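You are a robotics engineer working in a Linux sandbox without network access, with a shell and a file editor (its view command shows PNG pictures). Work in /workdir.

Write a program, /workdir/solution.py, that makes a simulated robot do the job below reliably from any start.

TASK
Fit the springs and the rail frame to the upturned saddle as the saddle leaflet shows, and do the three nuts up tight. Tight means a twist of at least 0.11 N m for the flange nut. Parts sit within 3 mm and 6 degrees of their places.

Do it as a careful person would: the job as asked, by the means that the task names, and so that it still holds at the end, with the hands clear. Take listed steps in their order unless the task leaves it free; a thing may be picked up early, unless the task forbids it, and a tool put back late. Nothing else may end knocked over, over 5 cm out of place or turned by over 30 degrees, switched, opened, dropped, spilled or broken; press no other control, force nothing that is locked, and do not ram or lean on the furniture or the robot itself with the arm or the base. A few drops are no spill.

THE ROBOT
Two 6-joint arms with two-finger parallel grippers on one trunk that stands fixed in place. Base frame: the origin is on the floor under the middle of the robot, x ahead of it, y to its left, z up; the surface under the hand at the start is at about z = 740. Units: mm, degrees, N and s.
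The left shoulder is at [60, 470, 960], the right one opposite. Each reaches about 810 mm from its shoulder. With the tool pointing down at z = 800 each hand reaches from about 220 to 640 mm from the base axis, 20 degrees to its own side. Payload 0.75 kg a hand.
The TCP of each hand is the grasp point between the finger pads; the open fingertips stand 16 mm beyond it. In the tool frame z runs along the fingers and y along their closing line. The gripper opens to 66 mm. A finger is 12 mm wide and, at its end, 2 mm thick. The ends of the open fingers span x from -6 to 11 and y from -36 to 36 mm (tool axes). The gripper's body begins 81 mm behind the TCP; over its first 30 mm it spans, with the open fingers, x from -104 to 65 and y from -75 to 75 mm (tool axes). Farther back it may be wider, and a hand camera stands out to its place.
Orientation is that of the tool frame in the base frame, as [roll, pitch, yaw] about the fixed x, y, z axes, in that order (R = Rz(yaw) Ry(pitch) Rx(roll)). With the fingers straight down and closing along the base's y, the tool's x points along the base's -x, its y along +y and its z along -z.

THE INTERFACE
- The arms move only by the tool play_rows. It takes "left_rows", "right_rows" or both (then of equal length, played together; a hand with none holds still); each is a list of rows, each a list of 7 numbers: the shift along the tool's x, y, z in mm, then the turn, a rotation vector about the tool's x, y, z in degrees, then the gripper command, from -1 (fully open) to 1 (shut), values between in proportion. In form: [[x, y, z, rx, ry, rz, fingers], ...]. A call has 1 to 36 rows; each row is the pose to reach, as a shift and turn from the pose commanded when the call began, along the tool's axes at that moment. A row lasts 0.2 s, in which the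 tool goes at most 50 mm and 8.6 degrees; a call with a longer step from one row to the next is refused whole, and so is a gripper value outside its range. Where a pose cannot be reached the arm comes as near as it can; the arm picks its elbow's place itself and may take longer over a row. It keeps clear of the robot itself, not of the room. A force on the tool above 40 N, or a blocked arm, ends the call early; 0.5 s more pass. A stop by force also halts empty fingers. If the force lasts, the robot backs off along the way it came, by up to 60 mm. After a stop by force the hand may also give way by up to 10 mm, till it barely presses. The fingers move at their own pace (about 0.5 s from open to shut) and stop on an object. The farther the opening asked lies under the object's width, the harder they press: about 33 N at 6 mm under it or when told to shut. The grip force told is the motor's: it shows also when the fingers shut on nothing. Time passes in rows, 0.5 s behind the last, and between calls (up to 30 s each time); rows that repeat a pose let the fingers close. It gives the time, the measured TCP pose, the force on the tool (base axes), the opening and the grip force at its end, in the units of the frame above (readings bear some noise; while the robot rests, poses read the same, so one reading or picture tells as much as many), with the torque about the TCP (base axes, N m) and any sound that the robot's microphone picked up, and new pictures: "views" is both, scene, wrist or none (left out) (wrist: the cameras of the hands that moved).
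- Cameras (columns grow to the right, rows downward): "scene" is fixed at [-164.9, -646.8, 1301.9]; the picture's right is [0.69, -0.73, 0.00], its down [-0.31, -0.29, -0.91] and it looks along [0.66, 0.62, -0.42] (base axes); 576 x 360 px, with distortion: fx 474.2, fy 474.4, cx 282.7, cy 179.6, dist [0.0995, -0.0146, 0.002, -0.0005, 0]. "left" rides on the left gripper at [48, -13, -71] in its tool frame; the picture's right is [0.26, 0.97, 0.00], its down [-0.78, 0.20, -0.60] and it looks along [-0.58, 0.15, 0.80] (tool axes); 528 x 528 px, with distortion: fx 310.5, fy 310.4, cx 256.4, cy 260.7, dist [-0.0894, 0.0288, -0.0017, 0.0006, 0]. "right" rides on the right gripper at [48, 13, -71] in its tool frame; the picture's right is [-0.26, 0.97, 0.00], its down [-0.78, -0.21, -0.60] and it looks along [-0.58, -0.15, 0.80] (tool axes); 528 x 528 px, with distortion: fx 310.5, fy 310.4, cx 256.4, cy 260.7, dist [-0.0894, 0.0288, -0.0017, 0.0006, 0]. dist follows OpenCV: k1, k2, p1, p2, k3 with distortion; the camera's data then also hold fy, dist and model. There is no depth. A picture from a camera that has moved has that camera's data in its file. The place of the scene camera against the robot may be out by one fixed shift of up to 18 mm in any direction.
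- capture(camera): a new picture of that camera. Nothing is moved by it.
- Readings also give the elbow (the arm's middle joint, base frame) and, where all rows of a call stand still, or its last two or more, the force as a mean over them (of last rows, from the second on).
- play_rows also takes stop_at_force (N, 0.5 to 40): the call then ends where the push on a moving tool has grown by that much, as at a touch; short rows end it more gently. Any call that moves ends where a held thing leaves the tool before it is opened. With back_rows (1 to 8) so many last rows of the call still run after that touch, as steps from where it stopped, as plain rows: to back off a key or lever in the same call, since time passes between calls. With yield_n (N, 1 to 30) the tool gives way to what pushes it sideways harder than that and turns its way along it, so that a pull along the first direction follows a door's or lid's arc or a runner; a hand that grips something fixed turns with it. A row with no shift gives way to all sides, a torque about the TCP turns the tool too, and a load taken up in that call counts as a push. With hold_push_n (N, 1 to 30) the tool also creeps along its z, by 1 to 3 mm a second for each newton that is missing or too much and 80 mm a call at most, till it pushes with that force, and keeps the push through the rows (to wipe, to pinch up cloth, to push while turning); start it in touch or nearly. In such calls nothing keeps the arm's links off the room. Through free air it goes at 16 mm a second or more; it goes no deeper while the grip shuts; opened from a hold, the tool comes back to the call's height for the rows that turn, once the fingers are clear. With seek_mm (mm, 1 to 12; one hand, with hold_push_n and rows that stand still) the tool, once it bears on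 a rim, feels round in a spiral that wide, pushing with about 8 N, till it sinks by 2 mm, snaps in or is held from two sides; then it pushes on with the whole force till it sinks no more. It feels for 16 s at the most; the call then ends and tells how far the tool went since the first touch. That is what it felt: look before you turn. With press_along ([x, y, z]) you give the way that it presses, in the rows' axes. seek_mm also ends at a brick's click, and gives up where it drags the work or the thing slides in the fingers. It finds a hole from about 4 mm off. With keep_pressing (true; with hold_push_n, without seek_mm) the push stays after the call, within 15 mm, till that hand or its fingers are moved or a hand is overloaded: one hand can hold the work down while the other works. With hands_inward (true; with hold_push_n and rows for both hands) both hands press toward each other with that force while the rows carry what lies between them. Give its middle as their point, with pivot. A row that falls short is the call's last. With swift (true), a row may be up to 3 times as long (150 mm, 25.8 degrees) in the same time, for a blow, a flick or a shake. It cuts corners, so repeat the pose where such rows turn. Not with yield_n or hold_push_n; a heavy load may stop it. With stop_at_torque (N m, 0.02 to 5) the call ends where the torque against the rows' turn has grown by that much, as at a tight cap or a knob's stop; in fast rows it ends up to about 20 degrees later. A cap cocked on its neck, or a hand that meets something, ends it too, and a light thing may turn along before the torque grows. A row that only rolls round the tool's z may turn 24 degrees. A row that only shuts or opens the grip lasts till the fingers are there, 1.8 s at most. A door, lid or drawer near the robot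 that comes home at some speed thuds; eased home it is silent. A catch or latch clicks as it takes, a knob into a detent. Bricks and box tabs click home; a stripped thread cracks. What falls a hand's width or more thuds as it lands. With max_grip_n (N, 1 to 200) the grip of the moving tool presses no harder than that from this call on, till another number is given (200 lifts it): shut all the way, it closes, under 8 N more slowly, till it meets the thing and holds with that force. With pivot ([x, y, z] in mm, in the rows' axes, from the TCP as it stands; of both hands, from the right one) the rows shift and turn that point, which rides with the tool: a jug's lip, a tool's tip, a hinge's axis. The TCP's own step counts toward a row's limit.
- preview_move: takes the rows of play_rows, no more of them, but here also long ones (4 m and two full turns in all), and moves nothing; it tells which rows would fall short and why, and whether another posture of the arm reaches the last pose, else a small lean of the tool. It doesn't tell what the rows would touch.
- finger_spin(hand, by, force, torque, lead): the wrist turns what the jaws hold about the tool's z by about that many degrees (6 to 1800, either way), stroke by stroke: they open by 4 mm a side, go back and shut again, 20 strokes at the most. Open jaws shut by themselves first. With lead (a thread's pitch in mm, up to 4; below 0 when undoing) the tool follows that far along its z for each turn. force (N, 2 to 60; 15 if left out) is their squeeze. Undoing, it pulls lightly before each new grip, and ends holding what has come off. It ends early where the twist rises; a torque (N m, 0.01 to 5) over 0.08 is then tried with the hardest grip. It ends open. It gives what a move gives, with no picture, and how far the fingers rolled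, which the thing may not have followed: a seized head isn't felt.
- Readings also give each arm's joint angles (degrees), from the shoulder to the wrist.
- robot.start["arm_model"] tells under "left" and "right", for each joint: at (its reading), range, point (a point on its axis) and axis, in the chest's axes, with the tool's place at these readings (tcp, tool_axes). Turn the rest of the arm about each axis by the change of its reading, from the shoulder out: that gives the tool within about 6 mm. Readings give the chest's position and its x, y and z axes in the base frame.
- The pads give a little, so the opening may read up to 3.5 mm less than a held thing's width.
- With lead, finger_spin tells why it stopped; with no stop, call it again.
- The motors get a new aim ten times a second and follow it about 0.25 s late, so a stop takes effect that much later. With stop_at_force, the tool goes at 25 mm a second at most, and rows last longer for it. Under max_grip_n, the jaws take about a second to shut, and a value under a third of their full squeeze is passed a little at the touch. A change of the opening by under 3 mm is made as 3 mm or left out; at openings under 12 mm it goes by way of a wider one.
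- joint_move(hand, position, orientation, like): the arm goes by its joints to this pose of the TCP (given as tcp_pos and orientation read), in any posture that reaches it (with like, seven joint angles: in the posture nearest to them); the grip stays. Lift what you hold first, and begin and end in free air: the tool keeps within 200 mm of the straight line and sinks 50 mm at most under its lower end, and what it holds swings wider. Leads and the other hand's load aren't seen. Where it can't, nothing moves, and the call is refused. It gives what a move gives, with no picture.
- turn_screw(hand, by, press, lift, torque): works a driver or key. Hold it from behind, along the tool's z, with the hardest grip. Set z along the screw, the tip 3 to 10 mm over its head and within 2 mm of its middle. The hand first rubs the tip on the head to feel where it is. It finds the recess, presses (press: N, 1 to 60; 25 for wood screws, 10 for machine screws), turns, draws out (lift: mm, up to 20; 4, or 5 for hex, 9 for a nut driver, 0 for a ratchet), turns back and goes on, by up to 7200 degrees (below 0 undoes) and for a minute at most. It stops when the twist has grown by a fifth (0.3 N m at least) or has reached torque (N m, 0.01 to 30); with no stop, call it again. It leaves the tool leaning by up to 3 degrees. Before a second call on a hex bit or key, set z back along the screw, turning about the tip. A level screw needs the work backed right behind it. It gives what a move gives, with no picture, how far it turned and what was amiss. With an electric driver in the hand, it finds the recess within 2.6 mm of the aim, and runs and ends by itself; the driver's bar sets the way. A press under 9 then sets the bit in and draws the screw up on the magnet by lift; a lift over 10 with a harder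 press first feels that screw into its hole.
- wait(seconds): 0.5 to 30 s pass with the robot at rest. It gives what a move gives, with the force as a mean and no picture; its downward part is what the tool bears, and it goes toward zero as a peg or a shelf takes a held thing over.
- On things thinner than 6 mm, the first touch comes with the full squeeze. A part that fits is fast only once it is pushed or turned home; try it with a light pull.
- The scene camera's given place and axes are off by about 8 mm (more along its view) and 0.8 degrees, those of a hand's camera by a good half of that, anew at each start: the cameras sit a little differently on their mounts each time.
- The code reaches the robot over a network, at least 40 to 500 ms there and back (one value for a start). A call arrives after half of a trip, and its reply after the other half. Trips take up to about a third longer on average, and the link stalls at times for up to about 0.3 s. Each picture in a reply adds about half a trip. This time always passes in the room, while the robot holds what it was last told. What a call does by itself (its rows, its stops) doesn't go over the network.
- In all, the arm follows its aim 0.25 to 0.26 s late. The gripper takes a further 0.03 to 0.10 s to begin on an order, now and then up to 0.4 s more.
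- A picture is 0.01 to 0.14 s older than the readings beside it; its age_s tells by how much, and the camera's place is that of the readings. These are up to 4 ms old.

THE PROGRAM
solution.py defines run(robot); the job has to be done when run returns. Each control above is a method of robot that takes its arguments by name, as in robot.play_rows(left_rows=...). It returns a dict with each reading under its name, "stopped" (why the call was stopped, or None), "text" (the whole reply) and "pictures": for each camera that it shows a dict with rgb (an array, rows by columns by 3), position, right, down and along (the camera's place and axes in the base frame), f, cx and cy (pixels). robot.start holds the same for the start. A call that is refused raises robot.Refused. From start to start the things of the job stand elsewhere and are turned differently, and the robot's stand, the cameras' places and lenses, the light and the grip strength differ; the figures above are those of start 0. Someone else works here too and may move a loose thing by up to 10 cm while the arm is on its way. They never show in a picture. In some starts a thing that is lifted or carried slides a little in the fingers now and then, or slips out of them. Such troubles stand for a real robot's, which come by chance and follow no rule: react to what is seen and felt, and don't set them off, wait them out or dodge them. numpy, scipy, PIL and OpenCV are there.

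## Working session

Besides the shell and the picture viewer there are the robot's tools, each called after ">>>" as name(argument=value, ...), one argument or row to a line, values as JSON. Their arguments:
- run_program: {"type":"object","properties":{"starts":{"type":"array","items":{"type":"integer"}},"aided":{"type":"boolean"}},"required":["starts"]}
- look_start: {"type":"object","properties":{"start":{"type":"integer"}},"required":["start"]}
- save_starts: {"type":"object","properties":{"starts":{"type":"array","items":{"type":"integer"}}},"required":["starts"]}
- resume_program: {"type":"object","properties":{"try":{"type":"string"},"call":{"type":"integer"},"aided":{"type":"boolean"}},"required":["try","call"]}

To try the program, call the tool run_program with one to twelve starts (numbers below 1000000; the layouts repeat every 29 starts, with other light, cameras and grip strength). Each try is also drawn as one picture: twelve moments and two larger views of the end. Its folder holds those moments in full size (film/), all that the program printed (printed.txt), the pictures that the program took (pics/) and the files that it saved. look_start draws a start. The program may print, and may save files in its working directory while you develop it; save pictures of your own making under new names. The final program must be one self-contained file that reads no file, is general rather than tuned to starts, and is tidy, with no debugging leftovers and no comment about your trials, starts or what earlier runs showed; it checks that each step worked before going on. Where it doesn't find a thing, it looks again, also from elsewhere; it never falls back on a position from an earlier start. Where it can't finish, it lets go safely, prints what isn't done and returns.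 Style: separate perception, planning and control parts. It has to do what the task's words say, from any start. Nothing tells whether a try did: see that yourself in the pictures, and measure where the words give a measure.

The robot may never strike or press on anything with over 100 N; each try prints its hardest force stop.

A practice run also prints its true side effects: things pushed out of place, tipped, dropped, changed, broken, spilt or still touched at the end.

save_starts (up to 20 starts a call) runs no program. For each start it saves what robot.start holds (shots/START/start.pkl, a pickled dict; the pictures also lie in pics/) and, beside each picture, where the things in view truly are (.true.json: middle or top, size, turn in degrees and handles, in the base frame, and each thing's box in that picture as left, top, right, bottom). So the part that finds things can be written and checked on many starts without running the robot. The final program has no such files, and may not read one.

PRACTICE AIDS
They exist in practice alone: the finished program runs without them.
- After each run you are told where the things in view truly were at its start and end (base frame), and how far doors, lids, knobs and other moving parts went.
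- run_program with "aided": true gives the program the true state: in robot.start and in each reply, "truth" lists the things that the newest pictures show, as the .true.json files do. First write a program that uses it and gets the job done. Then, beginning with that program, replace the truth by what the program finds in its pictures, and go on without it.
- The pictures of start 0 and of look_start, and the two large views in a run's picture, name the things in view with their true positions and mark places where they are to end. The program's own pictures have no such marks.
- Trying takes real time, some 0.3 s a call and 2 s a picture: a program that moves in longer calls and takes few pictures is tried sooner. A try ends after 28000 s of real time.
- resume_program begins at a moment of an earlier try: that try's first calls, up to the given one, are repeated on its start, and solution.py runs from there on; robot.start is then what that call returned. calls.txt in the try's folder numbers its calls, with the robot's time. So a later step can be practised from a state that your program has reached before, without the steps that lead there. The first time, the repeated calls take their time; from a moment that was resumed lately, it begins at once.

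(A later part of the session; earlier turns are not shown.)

```bash
cd /workdir && wc -l src/*.py && cat tmp/patch.py && cat dev/load.py && cat src/10_geometry.py src/20_solids.py
```

```text
   102 src/10_geometry.py
   217 src/20_solids.py
   246 src/30_picture.py
   264 src/40_kit.py
   132 src/50_kinematics.py
   321 src/60_scene.py
   345 src/70_planning.py
   252 src/80_arm.py
   162 src/85_handling.py
   141 src/87_nuts.py
   226 src/90_job.py
  2408 total
import re
def sub(fn,a,b,n=1):
    p=f'/workdir/src/{fn}.py'; s=open(p).read()
    assert s.count(a)>=1,(fn,a)
    assert n!=1 or s.count(a)==1,(fn,a,s.count(a))
    open(p,'w').write(s.replace(a,b))
def between(fn,a,b,new):
    p=f'/workdir/src/{fn}.py'; s=open(p).read(); i=s.index(a); j=s.index(b,i)
    open(p,'w').write(s[:i]+new+s[j:])
import glob,sys
def source(upto='99'):
    return ''.join(open(f).read() for f in sorted(glob.glob('/workdir/src/*.py')) if f.split('/')[-1][:2]<=upto)
def load(g,upto='99'):
    for f in sorted(glob.glob('/workdir/src/*.py')):
        if f.split('/')[-1][:2]<=upto: exec(compile(open(f).read(),f,'exec'),g)
import copy
import itertools
from collections import namedtuple
from functools import cached_property

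import cv2
import numpy as np
from scipy.interpolate import CubicSpline
from scipy.linalg import block_diag
from scipy.spatial import ConvexHull
from scipy.spatial.transform import Rotation


# ======================================================================================
# Geometry (mm and degrees; a pose is a 4 x 4 matrix)
# ======================================================================================

X_AXIS, Y_AXIS, Z_AXIS = np.eye(3)


def unit(v):
    v = np.asarray(v, float)
    return v / np.maximum(np.linalg.norm(v, axis=-1, keepdims=True), 1e-9)


def length(v):
    return float(np.linalg.norm(v))


def turn(rotvec):
    return cv2.Rodrigues(np.radians(np.asarray(rotvec, float)))[0]


def rotvec_of(matrix):
    return Rotation.from_matrix(matrix[:3, :3]).as_rotvec(degrees=True)


def pose(place=(0, 0, 0), rotation=None):
    matrix = np.eye(4)
    matrix[:3, 3] = place
    if rotation is not None:
        matrix[:3, :3] = rotation
    return matrix


def flat_pose(x, y, z, yaw=0.0):
    return pose((x, y, z), turn(yaw * Z_AXIS))


def inverse(matrix):
    return pose(-matrix[:3, :3].T @ matrix[:3, 3], matrix[:3, :3].T)


def carry(matrix, points):
    return np.asarray(points, float) @ matrix[:3, :3].T + matrix[:3, 3]


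def nudged(matrix, twist):
    """The pose shifted by twist[:3] and turned about its own origin by twist[3:]."""
    return pose(matrix[:3, 3] + twist[:3], turn(twist[3:]) @ matrix[:3, :3])


def twist_between(start, end):
    return np.r_[end[:3, 3] - start[:3, 3], rotvec_of(end[:3, :3] @ start[:3, :3].T)]


def shifted(matrix, shift):
    return pose(matrix[:3, 3] + shift, matrix[:3, :3])


def turned_about(matrix, point, rotvec):
    rotation = turn(rotvec)
    return pose(point + rotation @ (matrix[:3, 3] - point), rotation @ matrix[:3, :3])


def angle_between(a, b):
    return float(np.degrees(np.arctan2(length(np.cross(a, b)), np.dot(a, b))))


def swing(a, b):
    """The shortest rotation vector that takes direction a to direction b."""
    return unit(np.cross(a, b)) * angle_between(a, b)


def bearing(v):
    return float(np.degrees(np.arctan2(v[1], v[0])))


def wrapped(angle, period=360.0):
    return (angle + period / 2) % period - period / 2


def circle(count):
    angles = (np.arange(count) + 0.5) * 2 * np.pi / count
    return np.c_[np.cos(angles), np.sin(angles), np.zeros(count)]


def along(start, end, step):
    count = max(1, int(round(length(np.subtract(end, start)) / step)))
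    return start + (np.arange(count)[:, None] + 0.5) / count * np.subtract(end, start)


# ======================================================================================
# Solids: each gives its outline as seen from an eye, and where rays strike it
# ======================================================================================

DARK, LIGHT, IRON, STEEL, BRASS, COIL = range(6)    # how a solid stands out from what is behind it
WIRE, HOLE, CREASE = range(6, 9)                    # marks on a body: a bright line, a dark spot, any edge


def grazing(points, tangents, outward, eye, rounding):
    """Outline points of a rounded edge, with the normals of their planes through the eye."""
    normals = unit(np.cross(tangents, points - eye))
    normals *= np.where(np.sum(normals * outward, 1) < 0, -1.0, 1.0)[:, None]
    return points + rounding * normals, normals


def wall_outline(base, outward, low, high, eye, rounding):
    """The outline of an upright wall: its far edge where it faces the eye, else its near one."""
    near, far = (high, low) if eye[2] > (low + high) / 2 else (low, high)
    facing = np.sum((eye - base) * outward, 1) > 0
    points = base - rounding * outward
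    heights = np.where(facing, far, near)
    points[:, 2] = heights + rounding * np.sign((low + high) / 2 - heights)
    return (*grazing(points, np.cross(Z_AXIS, outward), outward, eye, rounding), facing)


def slab_span(eye, rays, low, high):
    rise = np.where(np.abs(rays[:, 2]) < 1e-6, 1e-6, rays[:, 2])
    a, b = (low - eye[2]) / rise, (high - eye[2]) / rise
    return np.maximum(np.minimum(a, b), 0.0), np.maximum(a, b)


class Rod:
    def __init__(self, start, end, radius, look, step=2.5):
        self.start, self.end = np.array(start, float), np.array(end, float)
        self.radius, self.look = radius, look
        self.axis, self.span = unit(self.end - self.start), length(self.end - self.start)
        self.line = along(self.start, self.end, step)

    def outline(self, eye):
        side = unit(np.cross(self.axis, self.line - eye))
        normals = np.r_[side, -side]
        return np.r_[self.line, self.line] + self.radius * normals, normals

    def strike(self, eye, rays):
        offset, slant = self.start - eye, rays @ self.axis
        place = (slant * (rays @ offset) - offset @ self.axis) / np.maximum(1 - slant ** 2, 1e-6)
        nearest = offset + np.clip(place, 0, self.span)[:, None] * self.axis
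        depth = np.sum(nearest * rays, 1)
        gap = np.sum(nearest ** 2, 1) - depth ** 2
        return np.where((gap < self.radius ** 2) & (depth > 0), depth, np.inf)

    def surface(self):
        return self.line, np.full(len(self.line), self.radius)


class Disc:
    """An upright cylinder, with or without a bore. edges: which of its edges show well."""

    def __init__(self, x, y, radius, low, high, look, bore=0.0, rounding=0.0, edges=("rim",), step=2.0):
        self.centre, self.radius, self.low, self.high = np.array([x, y, 0.0]), radius, low, high
        self.look, self.bore, self.rounding, self.edges = look, bore, rounding, edges
        self.ring = circle(max(10, int(round(2 * np.pi * radius / step))))
        self.flank = Rod((x, y, low), (x, y, high), radius, look)

    def outline(self, eye):
        pieces = [(np.zeros((0, 3)), np.zeros((0, 3)))]
        if "rim" in self.edges or "top" in self.edges:
            points, normals, facing = wall_outline(self.centre + self.radius * self.ring, self.ring,
                                                   self.low, self.high, eye, self.rounding)
            keep = np.ones_like(facing) if "rim" in self.edges else ~facing
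            pieces.append((points[keep], normals[keep]))
        if "flank" in self.edges and length((eye - self.centre)[:2]) > 2 * self.radius:
            pieces.append(self.flank.outline(eye))
        if "bore" in self.edges:
            ring = circle(16)
            pieces.append(wall_outline(self.centre + self.bore * ring, -ring, self.low, self.high, eye, 0)[:2])
        return tuple(np.concatenate(column) for column in zip(*pieces))

    def strike(self, eye, rays):
        enter, leave = slab_span(eye, rays, self.low, self.high)
        offset, flat = (eye - self.centre)[:2], rays[:, :2]
        speed, lead = np.maximum(np.sum(flat ** 2, 1), 1e-9), flat @ offset

        def radius2(depth):
            return offset @ offset + 2 * lead * depth + speed * depth ** 2

        nearest = np.clip(-lead / speed, enter, np.maximum(leave, enter))
        struck = (leave > enter) & (radius2(nearest) < self.radius ** 2)
        struck &= np.maximum(radius2(enter), radius2(leave)) > self.bore ** 2
        side = (-lead - np.sqrt(np.maximum(lead ** 2 - speed * (offset @ offset - self.radius ** 2), 0))) / speed
        return np.where(struck, np.maximum(enter, side), np.inf)

    def surface(self):
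        levels = np.linspace(self.low, self.high, 2 + int((self.high - self.low) / 6))
        rings = [self.centre + self.radius * self.ring[::2] + z * Z_AXIS for z in levels]
        rings.append(self.centre + self.radius / 2 * self.ring[::3] + self.high * Z_AXIS)
        points = np.concatenate(rings)
        return points, np.zeros(len(points))


class Ring:
    """A round mark on whichever of a body's level faces is turned to the eye. side: 1 its near part, -1 its far part."""

    def __init__(self, x, y, radius, low, high, look, side=0, step=2.0):
        self.centre, self.radius, self.low, self.high = np.array([x, y, 0.0]), radius, low, high
        self.look, self.side = look, side
        self.ring = circle(max(12, int(round(2 * np.pi * radius / step))))

    def outline(self, eye):
        points = self.centre + self.radius * self.ring + (self.high if eye[2] > self.low else self.low) * Z_AXIS
        keep = self.side * np.sum(unit(eye - points) * self.ring, 1) >= 0.05 * abs(self.side)
        return grazing(points[keep], np.cross(Z_AXIS, self.ring[keep]), self.ring[keep], eye, 0)

    def strike(self, eye, rays):
        return np.full(len(rays), np.inf)

    def surface(self):
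        return np.zeros((0, 3)), np.zeros(0)


class Prism:
    """An upright prism over a polygon that is given anticlockwise."""

    def __init__(self, corners, low, high, look, rounding=0.0, edges=("rim",), step=2.5):
        self.corners = np.c_[np.array(corners, float), np.zeros(len(corners))]
        self.low, self.high, self.look, self.rounding, self.edges = low, high, look, rounding, edges
        self.sides = np.roll(self.corners, -1, 0) - self.corners
        lines = [along(a, a + side, step) for a, side in zip(self.corners, self.sides)]
        self.base = np.concatenate(lines)
        self.outward = np.repeat(unit(np.cross(self.sides, Z_AXIS)), [len(line) for line in lines], 0)

    def outline(self, eye):
        points, normals, facing = wall_outline(self.base, self.outward, self.low, self.high, eye, self.rounding)
        keep = np.full(len(points), "rim" in self.edges) | (~facing & ("top" in self.edges))
        return points[keep], normals[keep]

    def covers(self, points):
        above = self.corners[:, 1] > points[:, 1:2]
        run = self.sides[:, 0] / np.where(np.abs(self.sides[:, 1]) < 1e-9, 1e-9, self.sides[:, 1])
        crossing = self.corners[:, 0] + (points[:, 1:2] - self.corners[:, 1]) * run > points[:, :1]
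        return np.sum((above != np.roll(above, -1, 1)) & crossing, 1) % 2 == 1

    def strike(self, eye, rays):
        enter, leave = slab_span(eye, rays, self.low, self.high)
        struck = np.full(len(rays), np.inf)
        for share in (1.0, 0.5, 0.0):
            depth = enter + share * (leave - enter)
            struck = np.where((leave > enter) & self.covers(eye + depth[:, None] * rays), depth, struck)
        return struck

    def surface(self):
        points = np.r_[self.base + self.low * Z_AXIS, self.base + self.high * Z_AXIS]
        return points, np.zeros(len(points))


class Skirt:
    """The saddle's wall, whose top is a round bead along a closed curve."""

    look = DARK

    def __init__(self, half_curve, height, radius, count=200):
        half = np.array(half_curve, float)
        knots = np.r_[half, half[-2::-1] * (-1, 1)]
        steps = np.r_[0, np.cumsum(np.linalg.norm(np.diff(knots, axis=0), axis=1))]
        spline = CubicSpline(steps, knots, bc_type="periodic")
        places = np.arange(count) * steps[-1] / count
        self.line = np.c_[spline(places), np.full(count, height)]
        self.tangents = unit(np.c_[spline(places, 1), np.zeros(count)])
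        self.outward = np.cross(self.tangents, Z_AXIS)
        self.height, self.radius = height, radius
        self.outer = Prism((self.line + radius * self.outward)[::4, :2], 0, height, DARK)
        self.inner = Prism((self.line - radius * self.outward)[::4, :2], 0, height, DARK)

    def outline(self, eye):
        sight = unit(self.line - eye)
        lean = np.sum(sight * self.outward, 1)
        side = np.sign(lean)[:, None] * self.outward
        points, normals = grazing(self.line, self.tangents, side, eye, self.radius)
        keep = (lean > 0.2) | (lean < -0.08)
        return points[keep], normals[keep]

    def strike(self, eye, rays):
        enter, leave = slab_span(eye, rays, 0.0, self.height)
        top, foot = eye + enter[:, None] * rays, eye + leave[:, None] * rays
        floor = top + (foot - top) * 0.3
        inside = self.inner.covers(top) & self.inner.covers(floor)
        struck = (self.outer.covers(top) | self.outer.covers(floor) | self.outer.covers(foot)) & ~inside
        return np.where(struck & (leave > enter), enter, np.inf)

    def surface(self):
        return self.line, np.full(len(self.line), self.radius)


class Hull:
    """The convex hull of some points; it only hides and obstructs."""

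    def __init__(self, points):
        self.planes = np.unique(np.round(ConvexHull(points).equations, 6), axis=0)

    def hides(self, eye, rays, margin):
        height, rate = self.planes[:, :3] @ eye + self.planes[:, 3] - margin, rays @ self.planes[:, :3].T
        depth = -height / np.where(np.abs(rate) < 1e-9, 1e-9, rate)
        return np.where(rate < 0, depth, 0).max(1) < np.where(rate >= 0, depth, np.inf).min(1)

    def distance(self, points):
        return (self.planes[:, :3] @ points.T + self.planes[:, 3:]).max(0)


def box(x0, x1, y0, y1):
    return [(x0, y0), (x1, y0), (x1, y1), (x0, y1)]


def mirrored(half):
    """A polygon or point set from its half at x >= 0."""
    return list(half) + [(-x, y) for x, y in half[::-1] if x > 0]
```

```bash
cd /workdir && cat src/30_picture.py src/40_kit.py
```

```text
class Body:
    """Solids that move as one. Its pose is None while its place is unknown."""

    def __init__(self, solids, where=None):
        self.solids, self.pose = solids, where
        self.sharp = solids[0].look != COIL     # whether its outline is fine enough to steer by

    def outline(self, eye):
        local = carry(inverse(self.pose), eye)
        pieces = [solid.outline(local) for solid in self.solids]
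        looks = np.repeat([solid.look for solid in self.solids], [len(points) for points, _ in pieces])
        points, normals = (np.concatenate(column) for column in zip(*pieces))
        return carry(self.pose, points), normals @ self.pose[:3, :3].T, looks

    def strikes(self, eye, rays):
        local, turned = carry(inverse(self.pose), eye), rays @ self.pose[:3, :3]
        return [(solid.look, solid.strike(local, turned)) for solid in self.solids]

    def surface(self):
        points, radii = (np.concatenate(column) for column in zip(*(solid.surface() for solid in self.solids)))
        return carry(self.pose, points), radii

    def at(self, where):
        return Body(self.solids, where)


# ======================================================================================
# Perception: pictures, their edges, and poses fitted to the edges
# ======================================================================================


class Picture:
    """A hand camera's picture. Its pose (x right, y down, z along the view) is set from outside."""

    def __init__(self, data):
        self.size = np.array(np.shape(data["rgb"])[1::-1])
        self.focal = np.array([data["f"], data.get("fy", data["f"])], float)
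        self.centre = np.array([data["cx"], data["cy"]], float)
        self.dist = np.array(data.get("dist", np.zeros(5)), float)
        self.pose = np.eye(4)
        self.free = np.ones(self.size[::-1], bool)      # where the fingers are not
        self.wood, self.evidence = 0.4, {}              # the warmth of the board in it; layers made from that
        red, green, blue = cv2.split(cv2.GaussianBlur(np.asarray(data["rgb"], np.float32), (0, 0), 0.6))
        self.bright, self.blue = (red + green) / 2 + 12, blue + 12

    @property
    def eye(self):
        return self.pose[:3, 3]

    @cached_property
    def warm(self):
        """High on brass, middling on wood and leather, low on iron and steel, in light and shade alike."""
        return np.log(self.bright / self.blue)

    def coil_layers(self, width):
        """With gaps of that many pixels closed: the warmth, and the depth of the fine pattern."""
        brush = cv2.getStructuringElement(cv2.MORPH_ELLIPSE, (int(width) | 1,) * 2)
        level = np.log(self.bright + 12)
        pattern = cv2.morphologyEx(level, cv2.MORPH_CLOSE, brush) - cv2.morphologyEx(level, cv2.MORPH_OPEN, brush)
        return cv2.morphologyEx(self.warm, cv2.MORPH_OPEN, brush), pattern

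    def project(self, points):
        """Pixels of points; points that are not well ahead of the lens land far outside."""
        local = (np.asarray(points, float) - self.eye) @ self.pose[:3, :3]
        depth = np.maximum(local[..., 2], 1e-3)
        x, y = local[..., 0] / depth, local[..., 1] / depth
        r2 = x * x + y * y
        ahead = r2 < 2.6
        x, y, r2 = np.where(ahead, x, 0), np.where(ahead, y, 0), np.where(ahead, r2, 0)
        k1, k2, p1, p2, k3 = self.dist
        gain = 1 + r2 * (k1 + r2 * (k2 + r2 * k3))
        bent = np.stack([x * gain + 2 * p1 * x * y + p2 * (r2 + 2 * x * x),
                         y * gain + 2 * p2 * x * y + p1 * (r2 + 2 * y * y)], -1)
        return np.where(ahead[..., None], bent * self.focal + self.centre, -1e4)

    def rays(self, pixels):
        matrix = np.array([[self.focal[0], 0, self.centre[0]], [0, self.focal[1], self.centre[1]], [0, 0, 1]])
        flat = cv2.undistortPointsIter(np.asarray(pixels, float).reshape(-1, 1, 2), matrix, self.dist,
                                       None, None, (cv2.TERM_CRITERIA_COUNT, 12, 0)).reshape(-1, 2)
        return unit(np.c_[flat, np.ones(len(flat))]) @ self.pose[:3, :3].T

    def framed(self, pixels, border=4):
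        return np.all((pixels >= border) & (pixels < self.size - 1 - border), -1)

    def shows(self, pixels):
        column, row = np.moveaxis(np.clip(np.rint(pixels), 0, self.size - 1).astype(int), -1, 0)
        return self.framed(pixels) & self.free[row, column]

    @staticmethod
    def sample(layer, pixels):
        pixels = pixels.astype(np.float32)
        return cv2.remap(layer, pixels[..., 0], pixels[..., 1], cv2.INTER_LINEAR, borderMode=cv2.BORDER_REPLICATE)

    def edge_strength(self, pixels, looks, grain):
        """Along each row of pixels (half a grain apart, going outward): how much it looks like that edge."""
        def slope(layer, relative):
            values = self.sample(layer, pixels)
            return (values[:, 2:] - values[:, :-2]) / (cv2.blur(values, (21, 1))[:, 1:-1] + 8 if relative else 1)

        def soft(layer):
            return cv2.GaussianBlur(layer, (0, 0), 0.7 * grain)

        rise = coil = wire = slope(self.bright, True)
        warming = rise - slope(self.blue, True)
        contrast = 0.3 * np.abs(rise)
        if np.any((looks == COIL) | (looks == WIRE)):
            warmth, pattern = self.coil_layers(np.clip(7 * grain, 7, 25))
            coil = 1.5 * slope(soft(warmth), False) - 0.4 * slope(soft(pattern), False)
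            shine = np.log(self.sample(soft(self.blue), pixels) + 20)
            wire = 0.5 * (shine - cv2.blur(shine, (15, 1)))[:, 1:-1]
        return np.choose(looks[:, None], [rise, -rise, warming + 0.4 * rise + 0.5 * contrast,
                                          1.3 * warming + contrast * np.clip(1 + 40 * warming, 0, 1),
                                          -1.3 * warming + contrast * np.clip(1 - 40 * warming, 0, 1),
                                          coil, wire, rise, np.abs(rise)])


class Edges:
    """Outline points in one picture, each with the edges found across it."""

    CANDIDATES, FAINTEST, CLEAR = 3, 0.02, 0.07

    def __init__(self, picture, points, normals, looks, owners=None):
        self.picture, self.points, self.normals, self.looks, self.owners = picture, points, normals, looks, owners
        self.pixels = picture.project(points)
        across = (picture.project(points + 0.05 * normals) - self.pixels) / 0.05
        scale, rough = np.maximum(np.linalg.norm(across, axis=1), 1e-3), (looks == COIL) | (looks == WIRE)
        self.grain = max(1.0, 0.9 * np.median(scale[rough])) if rough.any() else 1.0    # springs have no fine outline
        self.scale = scale / np.where(rough, self.grain, 1.0)
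        self.across = across / self.scale[:, None]

    def search(self, reach):
        """The offsets of the strongest edges within reach (pixels), and the trust in each."""
        if not len(self.points):
            return np.zeros((2, 0, self.CANDIDATES))
        steps = np.arange(-2 * reach - 8, 2 * reach + 9) / 2
        strength = self.picture.edge_strength(self.pixels[:, None] + steps[:, None] * self.across[:, None],
                                              self.looks, self.grain)
        strength = cv2.GaussianBlur(strength, (5, 1), 1.0)[:, 6:-6]
        before, here, after = strength[:, :-2], strength[:, 1:-1], strength[:, 2:]
        peaks = np.where((here >= before) & (here > after) & (here > self.FAINTEST), here, 0)
        places = steps[8:-8] + 0.25 * (after - before) / np.maximum(2 * here - before - after, 1e-9)
        best = np.argsort(-peaks, axis=1)[:, :self.CANDIDATES]
        strengths = np.take_along_axis(peaks, best, 1)
        trust = np.minimum(strengths / self.CLEAR, 1) * np.sqrt(strengths / np.maximum(strengths[:, :1], 1e-6))
        return np.where(strengths > 0, np.take_along_axis(places, best, 1), 1e3), trust

    def slopes(self, centre):
        """Pixels that the outline moves per mm of shift and per degree of turn about centre."""
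        return self.scale[:, None] * np.c_[self.normals, np.radians(np.cross(self.points - centre, self.normals))]


def clear_edges(picture, bodies, others):
    """The bodies' outlines where they are in the picture, unhidden and not inside their own body."""
    outlines = [body.outline(picture.eye) for body in bodies]
    owners = np.repeat(np.arange(len(bodies)), [len(outline[0]) for outline in outlines])
    points, normals, looks = (np.concatenate(column) for column in zip(*outlines))
    keep = np.flatnonzero(picture.shows(picture.project(points)))
    depth = np.linalg.norm(points[keep] - picture.eye, axis=1)
    beside = points[keep] + normals[keep] * (0.7 + 2.0 * depth / picture.focal[0])[:, None]
    rays, clear = unit(beside - picture.eye), np.ones(len(keep), bool)
    for index, body in enumerate(list(bodies) + list(others)):
        for look, struck in body.strikes(picture.eye, rays):
            alike = (looks[keep] == look) & (look != LIGHT) & ((owners[keep] == index) | (look == COIL))
            behind = (struck > depth - 0.5) | ((looks[keep] >= WIRE) & (owners[keep] == index))
            clear &= behind & ~(alike & np.isfinite(struck))
    against_room = (rays[:, 2] > -0.25) & (looks[keep] < COIL)      # the room may be of any colour
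    looks[keep[against_room]] = CREASE
    keep = keep[clear]
    return Edges(picture, points[keep], normals[keep], looks[keep], owners[keep])


class Fit:
    """The poses near `starts` whose outlines lie best on edges.

    sight(*poses) gives pairs of Edges and their slopes; the columns of `spread` are one-sigma twists.
    share: the part of the outline that lies on an edge; count: its points; covariance: of the twists.
    """

    GUESSES, POINT_WEIGHT = 500, 0.7

    def __init__(self, sight, starts, spread):
        self.sight, self.starts, self.spread = sight, starts, spread
        self.steps, self.information = np.zeros(spread.shape[1]), np.eye(spread.shape[1])
        self.share, self.count = 0.0, 0
        reach = self._look(None)
        if reach > 5:
            self._search(reach)
            self._look(5)
        for tolerances in ((3.0, 2.0, 1.5), (1.2, 1.0, 1.0)):
            if self.count:
                self.steps = self._descend(self.steps, tolerances)
                self._look(4)
        if self.count:
            self.steps = self._descend(self.steps, (1.0, 1.0))
            self.share = float(np.mean(self._match(self.steps[None], 1.5)[1]))
        self.pose = self.poses[0]
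        self.covariance = spread @ np.linalg.inv(self.information) @ spread.T
        self.support = self.share * self.count

    @property
    def poses(self):
        return [nudged(start, twist) for start, twist in zip(self.starts, (self.spread @ self.steps).reshape(-1, 6))]

    def _look(self, reach):
        self.origin = self.steps
        views = self.sight(*self.poses)
        self.slopes = np.concatenate([slopes for _, slopes in views]) @ self.spread
        self.count = len(self.slopes)
        if not self.count:
            return 0
        reach = reach or int(np.clip(2.5 * np.percentile(np.linalg.norm(self.slopes, axis=1), 85) + 1, 4, 40))
        self.offsets, self.trust = np.concatenate([edges.search(reach) for edges, _ in views], 1)
        return reach

    def _match(self, steps, tolerance, every=1):
        misses = self.offsets[::every] - ((steps - self.origin) @ self.slopes[::every].T)[..., None]
        weights = self.trust[::every] / (1 + (misses / tolerance) ** 2) ** 2
        best = np.argmax(weights, -1)[..., None]
        return np.take_along_axis(misses, best, -1)[..., 0], np.take_along_axis(weights, best, -1)[..., 0]

    def _descend(self, steps, tolerances):
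        for tolerance in tolerances:
            misses, weights = (row[0] for row in self._match(steps[None], tolerance))
            weights = weights * self.POINT_WEIGHT / tolerance ** 2
            self.information = np.eye(len(steps)) + self.slopes.T @ (self.slopes * weights[:, None])
            steps = steps + np.linalg.solve(self.information, self.slopes.T @ (weights * misses) - steps)
        return steps

    def _search(self, reach):
        guesses = np.random.default_rng(0).normal(0, 1.15, (self.GUESSES, len(self.steps)))
        guesses[0] = 0
        wide = 1.5 + reach / 6
        scores = self._match(guesses, wide, 1 + self.count // 250)[1].sum(1)
        tolerances = np.geomspace(wide, 1.5, 7)
        ends = np.array([self._descend(guess, tolerances) for guess in guesses[np.argsort(-scores)[:8]]])
        self.steps = ends[np.argmax(self._match(ends, 2.0)[1].sum(1) - 0.5 * np.sum(ends ** 2, 1))]


def fit_body(body, pictures, others, spread):
    def sight(where):
        views = [clear_edges(picture, [body.at(where)], others) for picture in pictures]
        return [(edges, edges.slopes(where[:3, 3])) for edges in views]

    return Fit(sight, [body.pose], spread)


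# ======================================================================================
# The kit. Places are in the board's frame: its origin is the middle of its top, y runs
# from the saddle's nose to its rear
# ======================================================================================

TABLE_Z, BOARD_THICKNESS = 740.0, 9.0
BOARD_HALF = np.array([150.0, 370.0])
TABLE_CORNER = np.array([-205.0, 430.0])
STAND_FRONT, STAND_TOP = 175.0, 825.0       # of the robot's own stand, in the base frame
SADDLE_ON_BOARD = flat_pose(-25, 4, 0)
STUD_TIPS = np.array([(-60, 76, 112.2), (60, 76, 112.2), (0, -94.1, 82.0)])     # in the saddle's frame
PLATE_TOP = 23.2
PLATE = mirrored([(0, 67.9), (60.1, 49.9), (82, 55.8), (86.1, 82), (66, 104), (0, 113.9)])
RIM = [(0, -126.5), (11, -123.5), (18.2, -115), (21, -102), (22.4, -81), (25.2, -59), (31.2, -35.4), (43.1, -10),
       (57, 7.3), (78.4, 28.4), (92, 48), (97.2, 66.5), (94.1, 88), (80, 107.8), (59.6, 118.8), (34.3, 124.9),
       (0, 127.3)]
FRAME_ON_POSTS = flat_pose(-40, -241, 35.5)
FRAME_EYES = np.array([(-60, 76, 0), (60, 76, 0), (0, -94.1, -26.6)])
TUBE = np.array([0, -7.1, 25.1])
FRAME_LYING = pose((0, 0, 14.5), turn(9.5 * X_AXIS))
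LEAN = 14.5     # of a large spring that stands with one side on the board and the other on the table
NUT_FLATS, NUT_LEAD = 13.0, 1.25
NUT_SLIDES, NUT_SEATS = 7.3, 15.4       # how far below a stud's tip a nut meets the thread, and its seat


def saddle_body():
    solids = [Skirt(RIM, 28.1, 2.5), Prism(PLATE, 21.2, PLATE_TOP, IRON),
              Prism(box(-15, 15, -114.1, -72.2), 21.5, 22.7, IRON), Disc(0, -94.1, 7, 23, 30, STEEL, edges=())]
    solids += [Disc(x, y, 2.65, 24.2, 24.7, BRASS) for x, y in mirrored([(0, 103.8), (28, 99.8), (10, -110.1)])]
    solids += [Disc(x, y, 4, 30, z - 18, STEEL, edges=()) for x, y, z in STUD_TIPS]
    solids += [Disc(x, y, 4, z - 18, z, STEEL, rounding=0.8, edges=("top", "flank")) for x, y, z in STUD_TIPS]
    return Body(solids, SADDLE_ON_BOARD)


def board_body():
    x, y = BOARD_HALF
    solids = [Prism(box(-x, x, -y, y), -BOARD_THICKNESS, 0, LIGHT, edges=("top",), step=5)]
    solids += [Disc(x - 25, y + 5, 7.3, 0, 24.5, LIGHT, rounding=1.0, edges=("top",))
               for x, y in mirrored([(108.5, 57), (61.8, 130), (38.6, -59.3), (0, -139.8)])]
    solids += [Disc(x, y, 8, 0, z, DARK, edges=("flank",)) for x, y, z in carry(FRAME_ON_POSTS, FRAME_EYES)]
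    return Body(solids, np.eye(4))


def surroundings():
    """Points and radii of what is not drawn: the low seats of the parts, the leaflet and what lies beyond it."""
    def patch(xs, ys, z, radius):
        return [(x, y, z, radius) for x in xs for y in ys]

    seats = patch((-95, -20), (190, 330), 6, 11) + patch((56, 63, 70, 77, 84), (253, 317), 6, 4)
    seats += patch((75,), (-177, -239, -301), 6, 7)
    leaflet = [(176 + 0.53 * z, y, z - 9, 10) for z in range(0, 300, 12) for y in range(-490, -59, 14)]
    beyond = patch(range(200, 300, 14), range(-40, 410, 14), 45, 10) + patch(range(90, 300, 14), range(-560, -499, 14), 30, 10)
    return np.array(seats + leaflet + beyond, float)


def floor_height(points):
    on_board = np.all(np.abs(points[..., :2]) < BOARD_HALF + 1, -1)
    on_table = (points[..., 0] > TABLE_CORNER[0] - 8) & (points[..., 1] < TABLE_CORNER[1] + 8)
    return np.where(on_board, 0.0, np.where(on_table, -BOARD_THICKNESS, -200.0))


def frame_solids():
    bends = np.array([(56.5, 63.6, 1.2), (46.4, 47.3, 2.8), (21.1, 23.7, 2.7), (21.1, -36.4, 2.2),
                      (9.6, -67.4, -23.8), (3.5, -87.7, -22.6)])
    solids = [Rod(a * (side, 1, 1), b * (side, 1, 1), 3.0, IRON) for side in (-1, 1) for a, b in zip(bends, bends[1:])]
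    solids += [Disc(x, y, radius, z, z + 3, IRON, bore=5.5, rounding=0.5, edges=("rim", "bore"))
               for (x, y, z), radius in zip(FRAME_EYES, (11.1, 11.1, 13.1))]
    solids += [Prism(box(x, x + 10.5, -18.7, 4.1), -2, 12.4, STEEL, rounding=1.0) for x in (-24.2, 13.7)]
    return solids + [Disc(0, TUBE[1], 14.4, -4, TUBE[2], STEEL, bore=11.3, rounding=0.4, edges=("top",))]


def hexagon(flats):
    return circle(6)[:, :2] * flats / np.sqrt(3)


def ring_probes(radius, heights, count=10):
    return np.concatenate([circle(count) * radius + z * Z_AXIS for z in heights])


class Kind:
    """A sort of part. Its own frame has z up, as it is fitted.

    period: the yaw after which it looks the same (0: round); evidence: the picture layer that shows it;
    inside and outside: points where that layer should and should not show something.
    """

    def __init__(self, name, solids, period, evidence, inside, outside, least_score=0.45, least_share=0.5):
        self.name, self.solids, self.period = name, solids, period
        self.least_score, self.least_share = least_score, least_share
        self.evidence, self.inside, self.outside = evidence, np.array(inside, float), np.array(outside, float)
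        points, radii = Body(solids, np.eye(4)).surface()
        self.height = float(np.max(points[:, 2] + radii))
        self.radius = float(np.max(np.linalg.norm(points[:, :2], axis=1) + radii))


def cup_kind(name, spigot_up):
    flange, spigot = (0, 3) if spigot_up else (6, 0)
    solids = [Disc(0, 0, 21, flange, flange + 3, IRON, bore=4.5),
              Disc(0, 0, 12.8, spigot, spigot + 6, IRON, bore=4.5),
              Ring(0, 0, 21, flange, flange + 3, CREASE, side=1), Ring(0, 0, 4.5, 0, 9, HOLE, side=-1, step=1.0)]
    solids += [Ring(0, 0, 12.7, 0, 9, CREASE, side=1)] if spigot_up else []
    return Kind(name, solids, 0, "plain grey", np.r_[ring_probes(17, [4]), ring_probes(10, [6], 5)], ring_probes(27, [4]))


def spring_kind(name, radius, height):
    """Its outline is a little inside its true size, because the chrome mirrors the wood at its edges."""
    levels = np.linspace(4, height - 2, 4)
    solids = [Disc(0, 0, radius - 0.4, 1.7, height + 0.2, COIL, bore=radius - 4.5, rounding=2.0, edges=("rim", "flank")),
              Ring(0, 0, radius - 2.5, 1, height - 1, WIRE)]
    kind = Kind(name, solids, 0, "coil", ring_probes(radius - 3, levels, 8), ring_probes(radius + 7, levels, 8), 0.25, 0.3)
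    kind.radius, kind.height = radius, height
    return kind


def brace_kind():
    solids = [Disc(x, 0, 10.8, 0, 4, STEEL, bore=5.0, rounding=0.4, edges=("top",)) for x in (-60, 60)]
    solids.append(Prism(box(-53, 53, -8, 8), 0, 4, STEEL, rounding=0.4, edges=("top",)))
    line = np.linspace(-50, 50, 9)
    return Kind("cross brace", solids, 180, "plain grey",
                [(x, y, 4) for x in line for y in (-4, 4)] + [(x, y, 4) for x in (-61, 61) for y in (-8, 8)],
                [(x, y, 3) for x in line for y in (-14, 14)] + [(x, y, 3) for x in (-77, 77) for y in (-3, 0, 3)])


def frame_kind():
    solids = frame_solids()
    rails = np.concatenate([solid.line[2::5] for solid in solids if isinstance(solid, Rod)])
    eyes = np.concatenate([eye + circle(4) * 8.5 for eye in FRAME_EYES])
    beside = np.r_[rails + 10 * X_AXIS, rails - 10 * X_AXIS]
    beside = beside[np.linalg.norm(beside[:, None, :2] - np.r_[rails, [TUBE]][:, :2], axis=2).min(1) > 8]
    return Kind("rail frame", solids, 360, "grey", np.r_[rails, eyes, [(-19, -7, 12), (19, -7, 12)]], beside, 0.15)


LOWER_CUP, UPPER_CUP = cup_kind("lower spring cup", True), cup_kind("upper spring cup", False)
LARGE_SPRING, NOSE_SPRING = spring_kind("large spring", 19.8, 60), spring_kind("nose spring", 11.8, 40.5)
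FRAME, BRACE = frame_kind(), brace_kind()
NUT = Kind("flange nut", [Disc(0, 0, 9, 0, 2, BRASS, bore=4, step=1.0),
                          Prism(hexagon(NUT_FLATS), 2, 11, BRASS, rounding=0.3, step=1.0)],
           60, "brass", ring_probes(5, [3, 9], 6), ring_probes(15, [6]))


SEATS = {LOWER_CUP: [(-95, 190, 8), (-20, 190, 8)], UPPER_CUP: [(-95, 330, 4), (-20, 330, 4)], BRACE: [(70, 285, 9)],
         NUT: [(75, -177, 8), (75, -239, 8), (75, -301, 8)], FRAME: [tuple(FRAME_ON_POSTS[:3, 3])]}


def support_height(kind, point):
    """The height at which a part of that kind rests there: on its seat, the board or the table."""
    seats = [z for x, y, z in SEATS.get(kind, ()) if length(point[:2] - (x, y)) < 5]
    return seats[0] if seats else float(floor_height(point))


class Part(Body):
    def __init__(self, kind, where):
        super().__init__(kind.solids, where)
        self.kind, self.place = kind, None      # place: its pose in the saddle's frame, once it is fitted

    @property
    def lying(self):
        return abs(self.pose[2, 2]) < 0.7

    def like_poses(self):
        """The poses that it may be taken to have: a spring is the same end for end."""
        flipped = self.pose @ pose((0, 0, self.kind.height), turn(180 * Y_AXIS))
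        return [self.pose, flipped] if self.lying and not self.sharp else [self.pose]


class Step:
    """A part and its place in the saddle's frame.

    gates: the heights over that place at which it has to pass over something, the highest first;
    drop: the height at which it is let go.
    """

    def __init__(self, kind, stud, z, collar=None, drop=0.0):
        x, y, tip = STUD_TIPS[stud]
        self.kind, self.drop, self.tried = kind, drop, False
        self.place = pose({FRAME: (0, 0, z), BRACE: (0, y, z)}.get(kind, (x, y, z)))
        self.gates = [tip - z] + ([collar] if collar else [])
        self.name = kind.name if kind.period > 60 else f"{kind.name} on the {('near', 'far', 'nose')[stud]} stud"


def leaflet_steps():
    """The parts in the order in which the leaflet puts them on."""
    rear = (1, 0)
    return ([Step(LOWER_CUP, stud, PLATE_TOP, drop=4.8) for stud in rear]
            + [Step(LARGE_SPRING, stud, 26.3, collar=6.0) for stud in rear]
            + [Step(UPPER_CUP, stud, 80.2) for stud in rear]
            + [Step(NOSE_SPRING, 2, 22.7, collar=7.3), Step(FRAME, 0, 89.2), Step(BRACE, 0, 92.2)]
            + [Step(NUT, stud, STUD_TIPS[stud, 2] - NUT_SLIDES) for stud in (*rear, 2)])


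# ======================================================================================
# The hand, in the tool's frame
# ======================================================================================

FULL_OPENING = 66.0
FINGERTIP = np.array([4.7, 0.0, 15.7])      # midway between the ends of the two fingers
MOUNTS = {"left": pose((48.2, -12.8, -71), turn((-31.16, -23.98, 72.43))),
          "right": pose((48.2, 12.8, -71), turn((-25.68, -33.36, 100.79)))}
FINGER_CORNERS = [np.array(corners, float) for corners in (      # y counts from the finger's tip outward
    [(10.2, 0.2, 15.7), (-0.8, 0.1, 15.6), (10, 3, 15.7), (-0.8, 3, 15.6),
     (-26, 7, -53), (22, 5.5, -42), (20.5, 26, -40), (-24, 28, -53)],
    [(x, y, z) for y in (5.5, 23.5)
     for x, z in ((22, -40), (27.5, -44), (29.5, -49), (28, -55), (21, -59), (21, -70), (-26, -70), (-26, -53))])]
FINGER_HULLS = [Hull(corners) for corners in FINGER_CORNERS]
FINGER_RIDGES = np.array([[(9.1, 0.23, 15.72), (0.3, 0.13, 15.6)], [(-1.2, 0.24, 14.4), (-19.8, 5.39, -37.2)],
                          [(9.6, 3.75, 12.6), (16.4, 17.67, -20.5)]])


class Hand:
    """The gripper's body as convex pieces. Its camera stands to one side, `sign` along y."""

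    BLOCKS = (((-26, 26), (-75, 75), (-79, -100)), ((-28, 20), (-23, 23), (-100, -140)),
              ((-36, 36), (-36, 36), (-140, -220)), ((-105, -30), (-27, 27), (-90, -138)))

    def __init__(self, sign):
        camera = list(itertools.product((46, 65), (6, 23), (-69, -88))) + [(22, 9, -86), (22, 2, -86), (22, 5, -94)]
        self.pieces = [np.array(list(itertools.product(*spans)), float) for spans in self.BLOCKS]
        self.pieces.append(np.array(camera, float) * (1, sign, 1))
        self.hulls = [Hull(corners) for corners in self.pieces]
        self.corners = np.concatenate(self.pieces)


HANDS = {"left": Hand(-1), "right": Hand(1)}


def finger_frames(opening):
    """Maps from the tool's frame to each finger's."""
    return [(np.array([1, side, 1]), np.array([0, opening / 2, 0])) for side in (1, -1)]


def free_of_fingers(picture, mount, opening):
    """Where the picture is not covered by the fingers."""
    columns, rows = picture.size // 4
    grid = np.stack(np.meshgrid(np.arange(columns), np.arange(rows)), -1).reshape(-1, 2) * 4 + 1.5
    rays = picture.rays(grid) @ picture.pose[:3, :3] @ mount[:3, :3].T
    hidden = np.zeros(len(rays), bool)
    for mirror, shift in finger_frames(opening):
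        for hull in FINGER_HULLS:
            hidden |= hull.hides(mount[:3, 3] * mirror - shift, rays * mirror, 0.6)
    mask = cv2.resize(hidden.reshape(rows, columns).astype(np.uint8), tuple(picture.size), interpolation=cv2.INTER_NEAREST)
    return cv2.dilate(mask, np.ones((9, 9))) == 0


def fit_mount(side, views):
    """The camera's pose in the tool's frame, from pictures of the open fingers (with their openings)."""
    def sight(mount):
        pairs = []
        for picture, opening in views:
            picture = copy.copy(picture)
            picture.pose, outlines = mount, []
            for mirror, shift in finger_frames(opening):
                ridges = (FINGER_RIDGES + shift) * mirror
                for start, end in ridges:
                    line = along(start, end, 1.2)
                    outlines.append(grazing(line, unit(end - start), line - ridges.mean((0, 1)), picture.eye, 0))
            points, normals = (np.concatenate(column) for column in zip(*outlines))
            keep = picture.framed(picture.project(points))
            edges = Edges(picture, points[keep], normals[keep], np.full(keep.sum(), IRON))
            pairs.append((edges, -edges.slopes(picture.eye)))
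        return pairs

    return Fit(sight, [MOUNTS[side]], np.diag([3, 3, 3, 0.3, 0.3, 0.3]))
```

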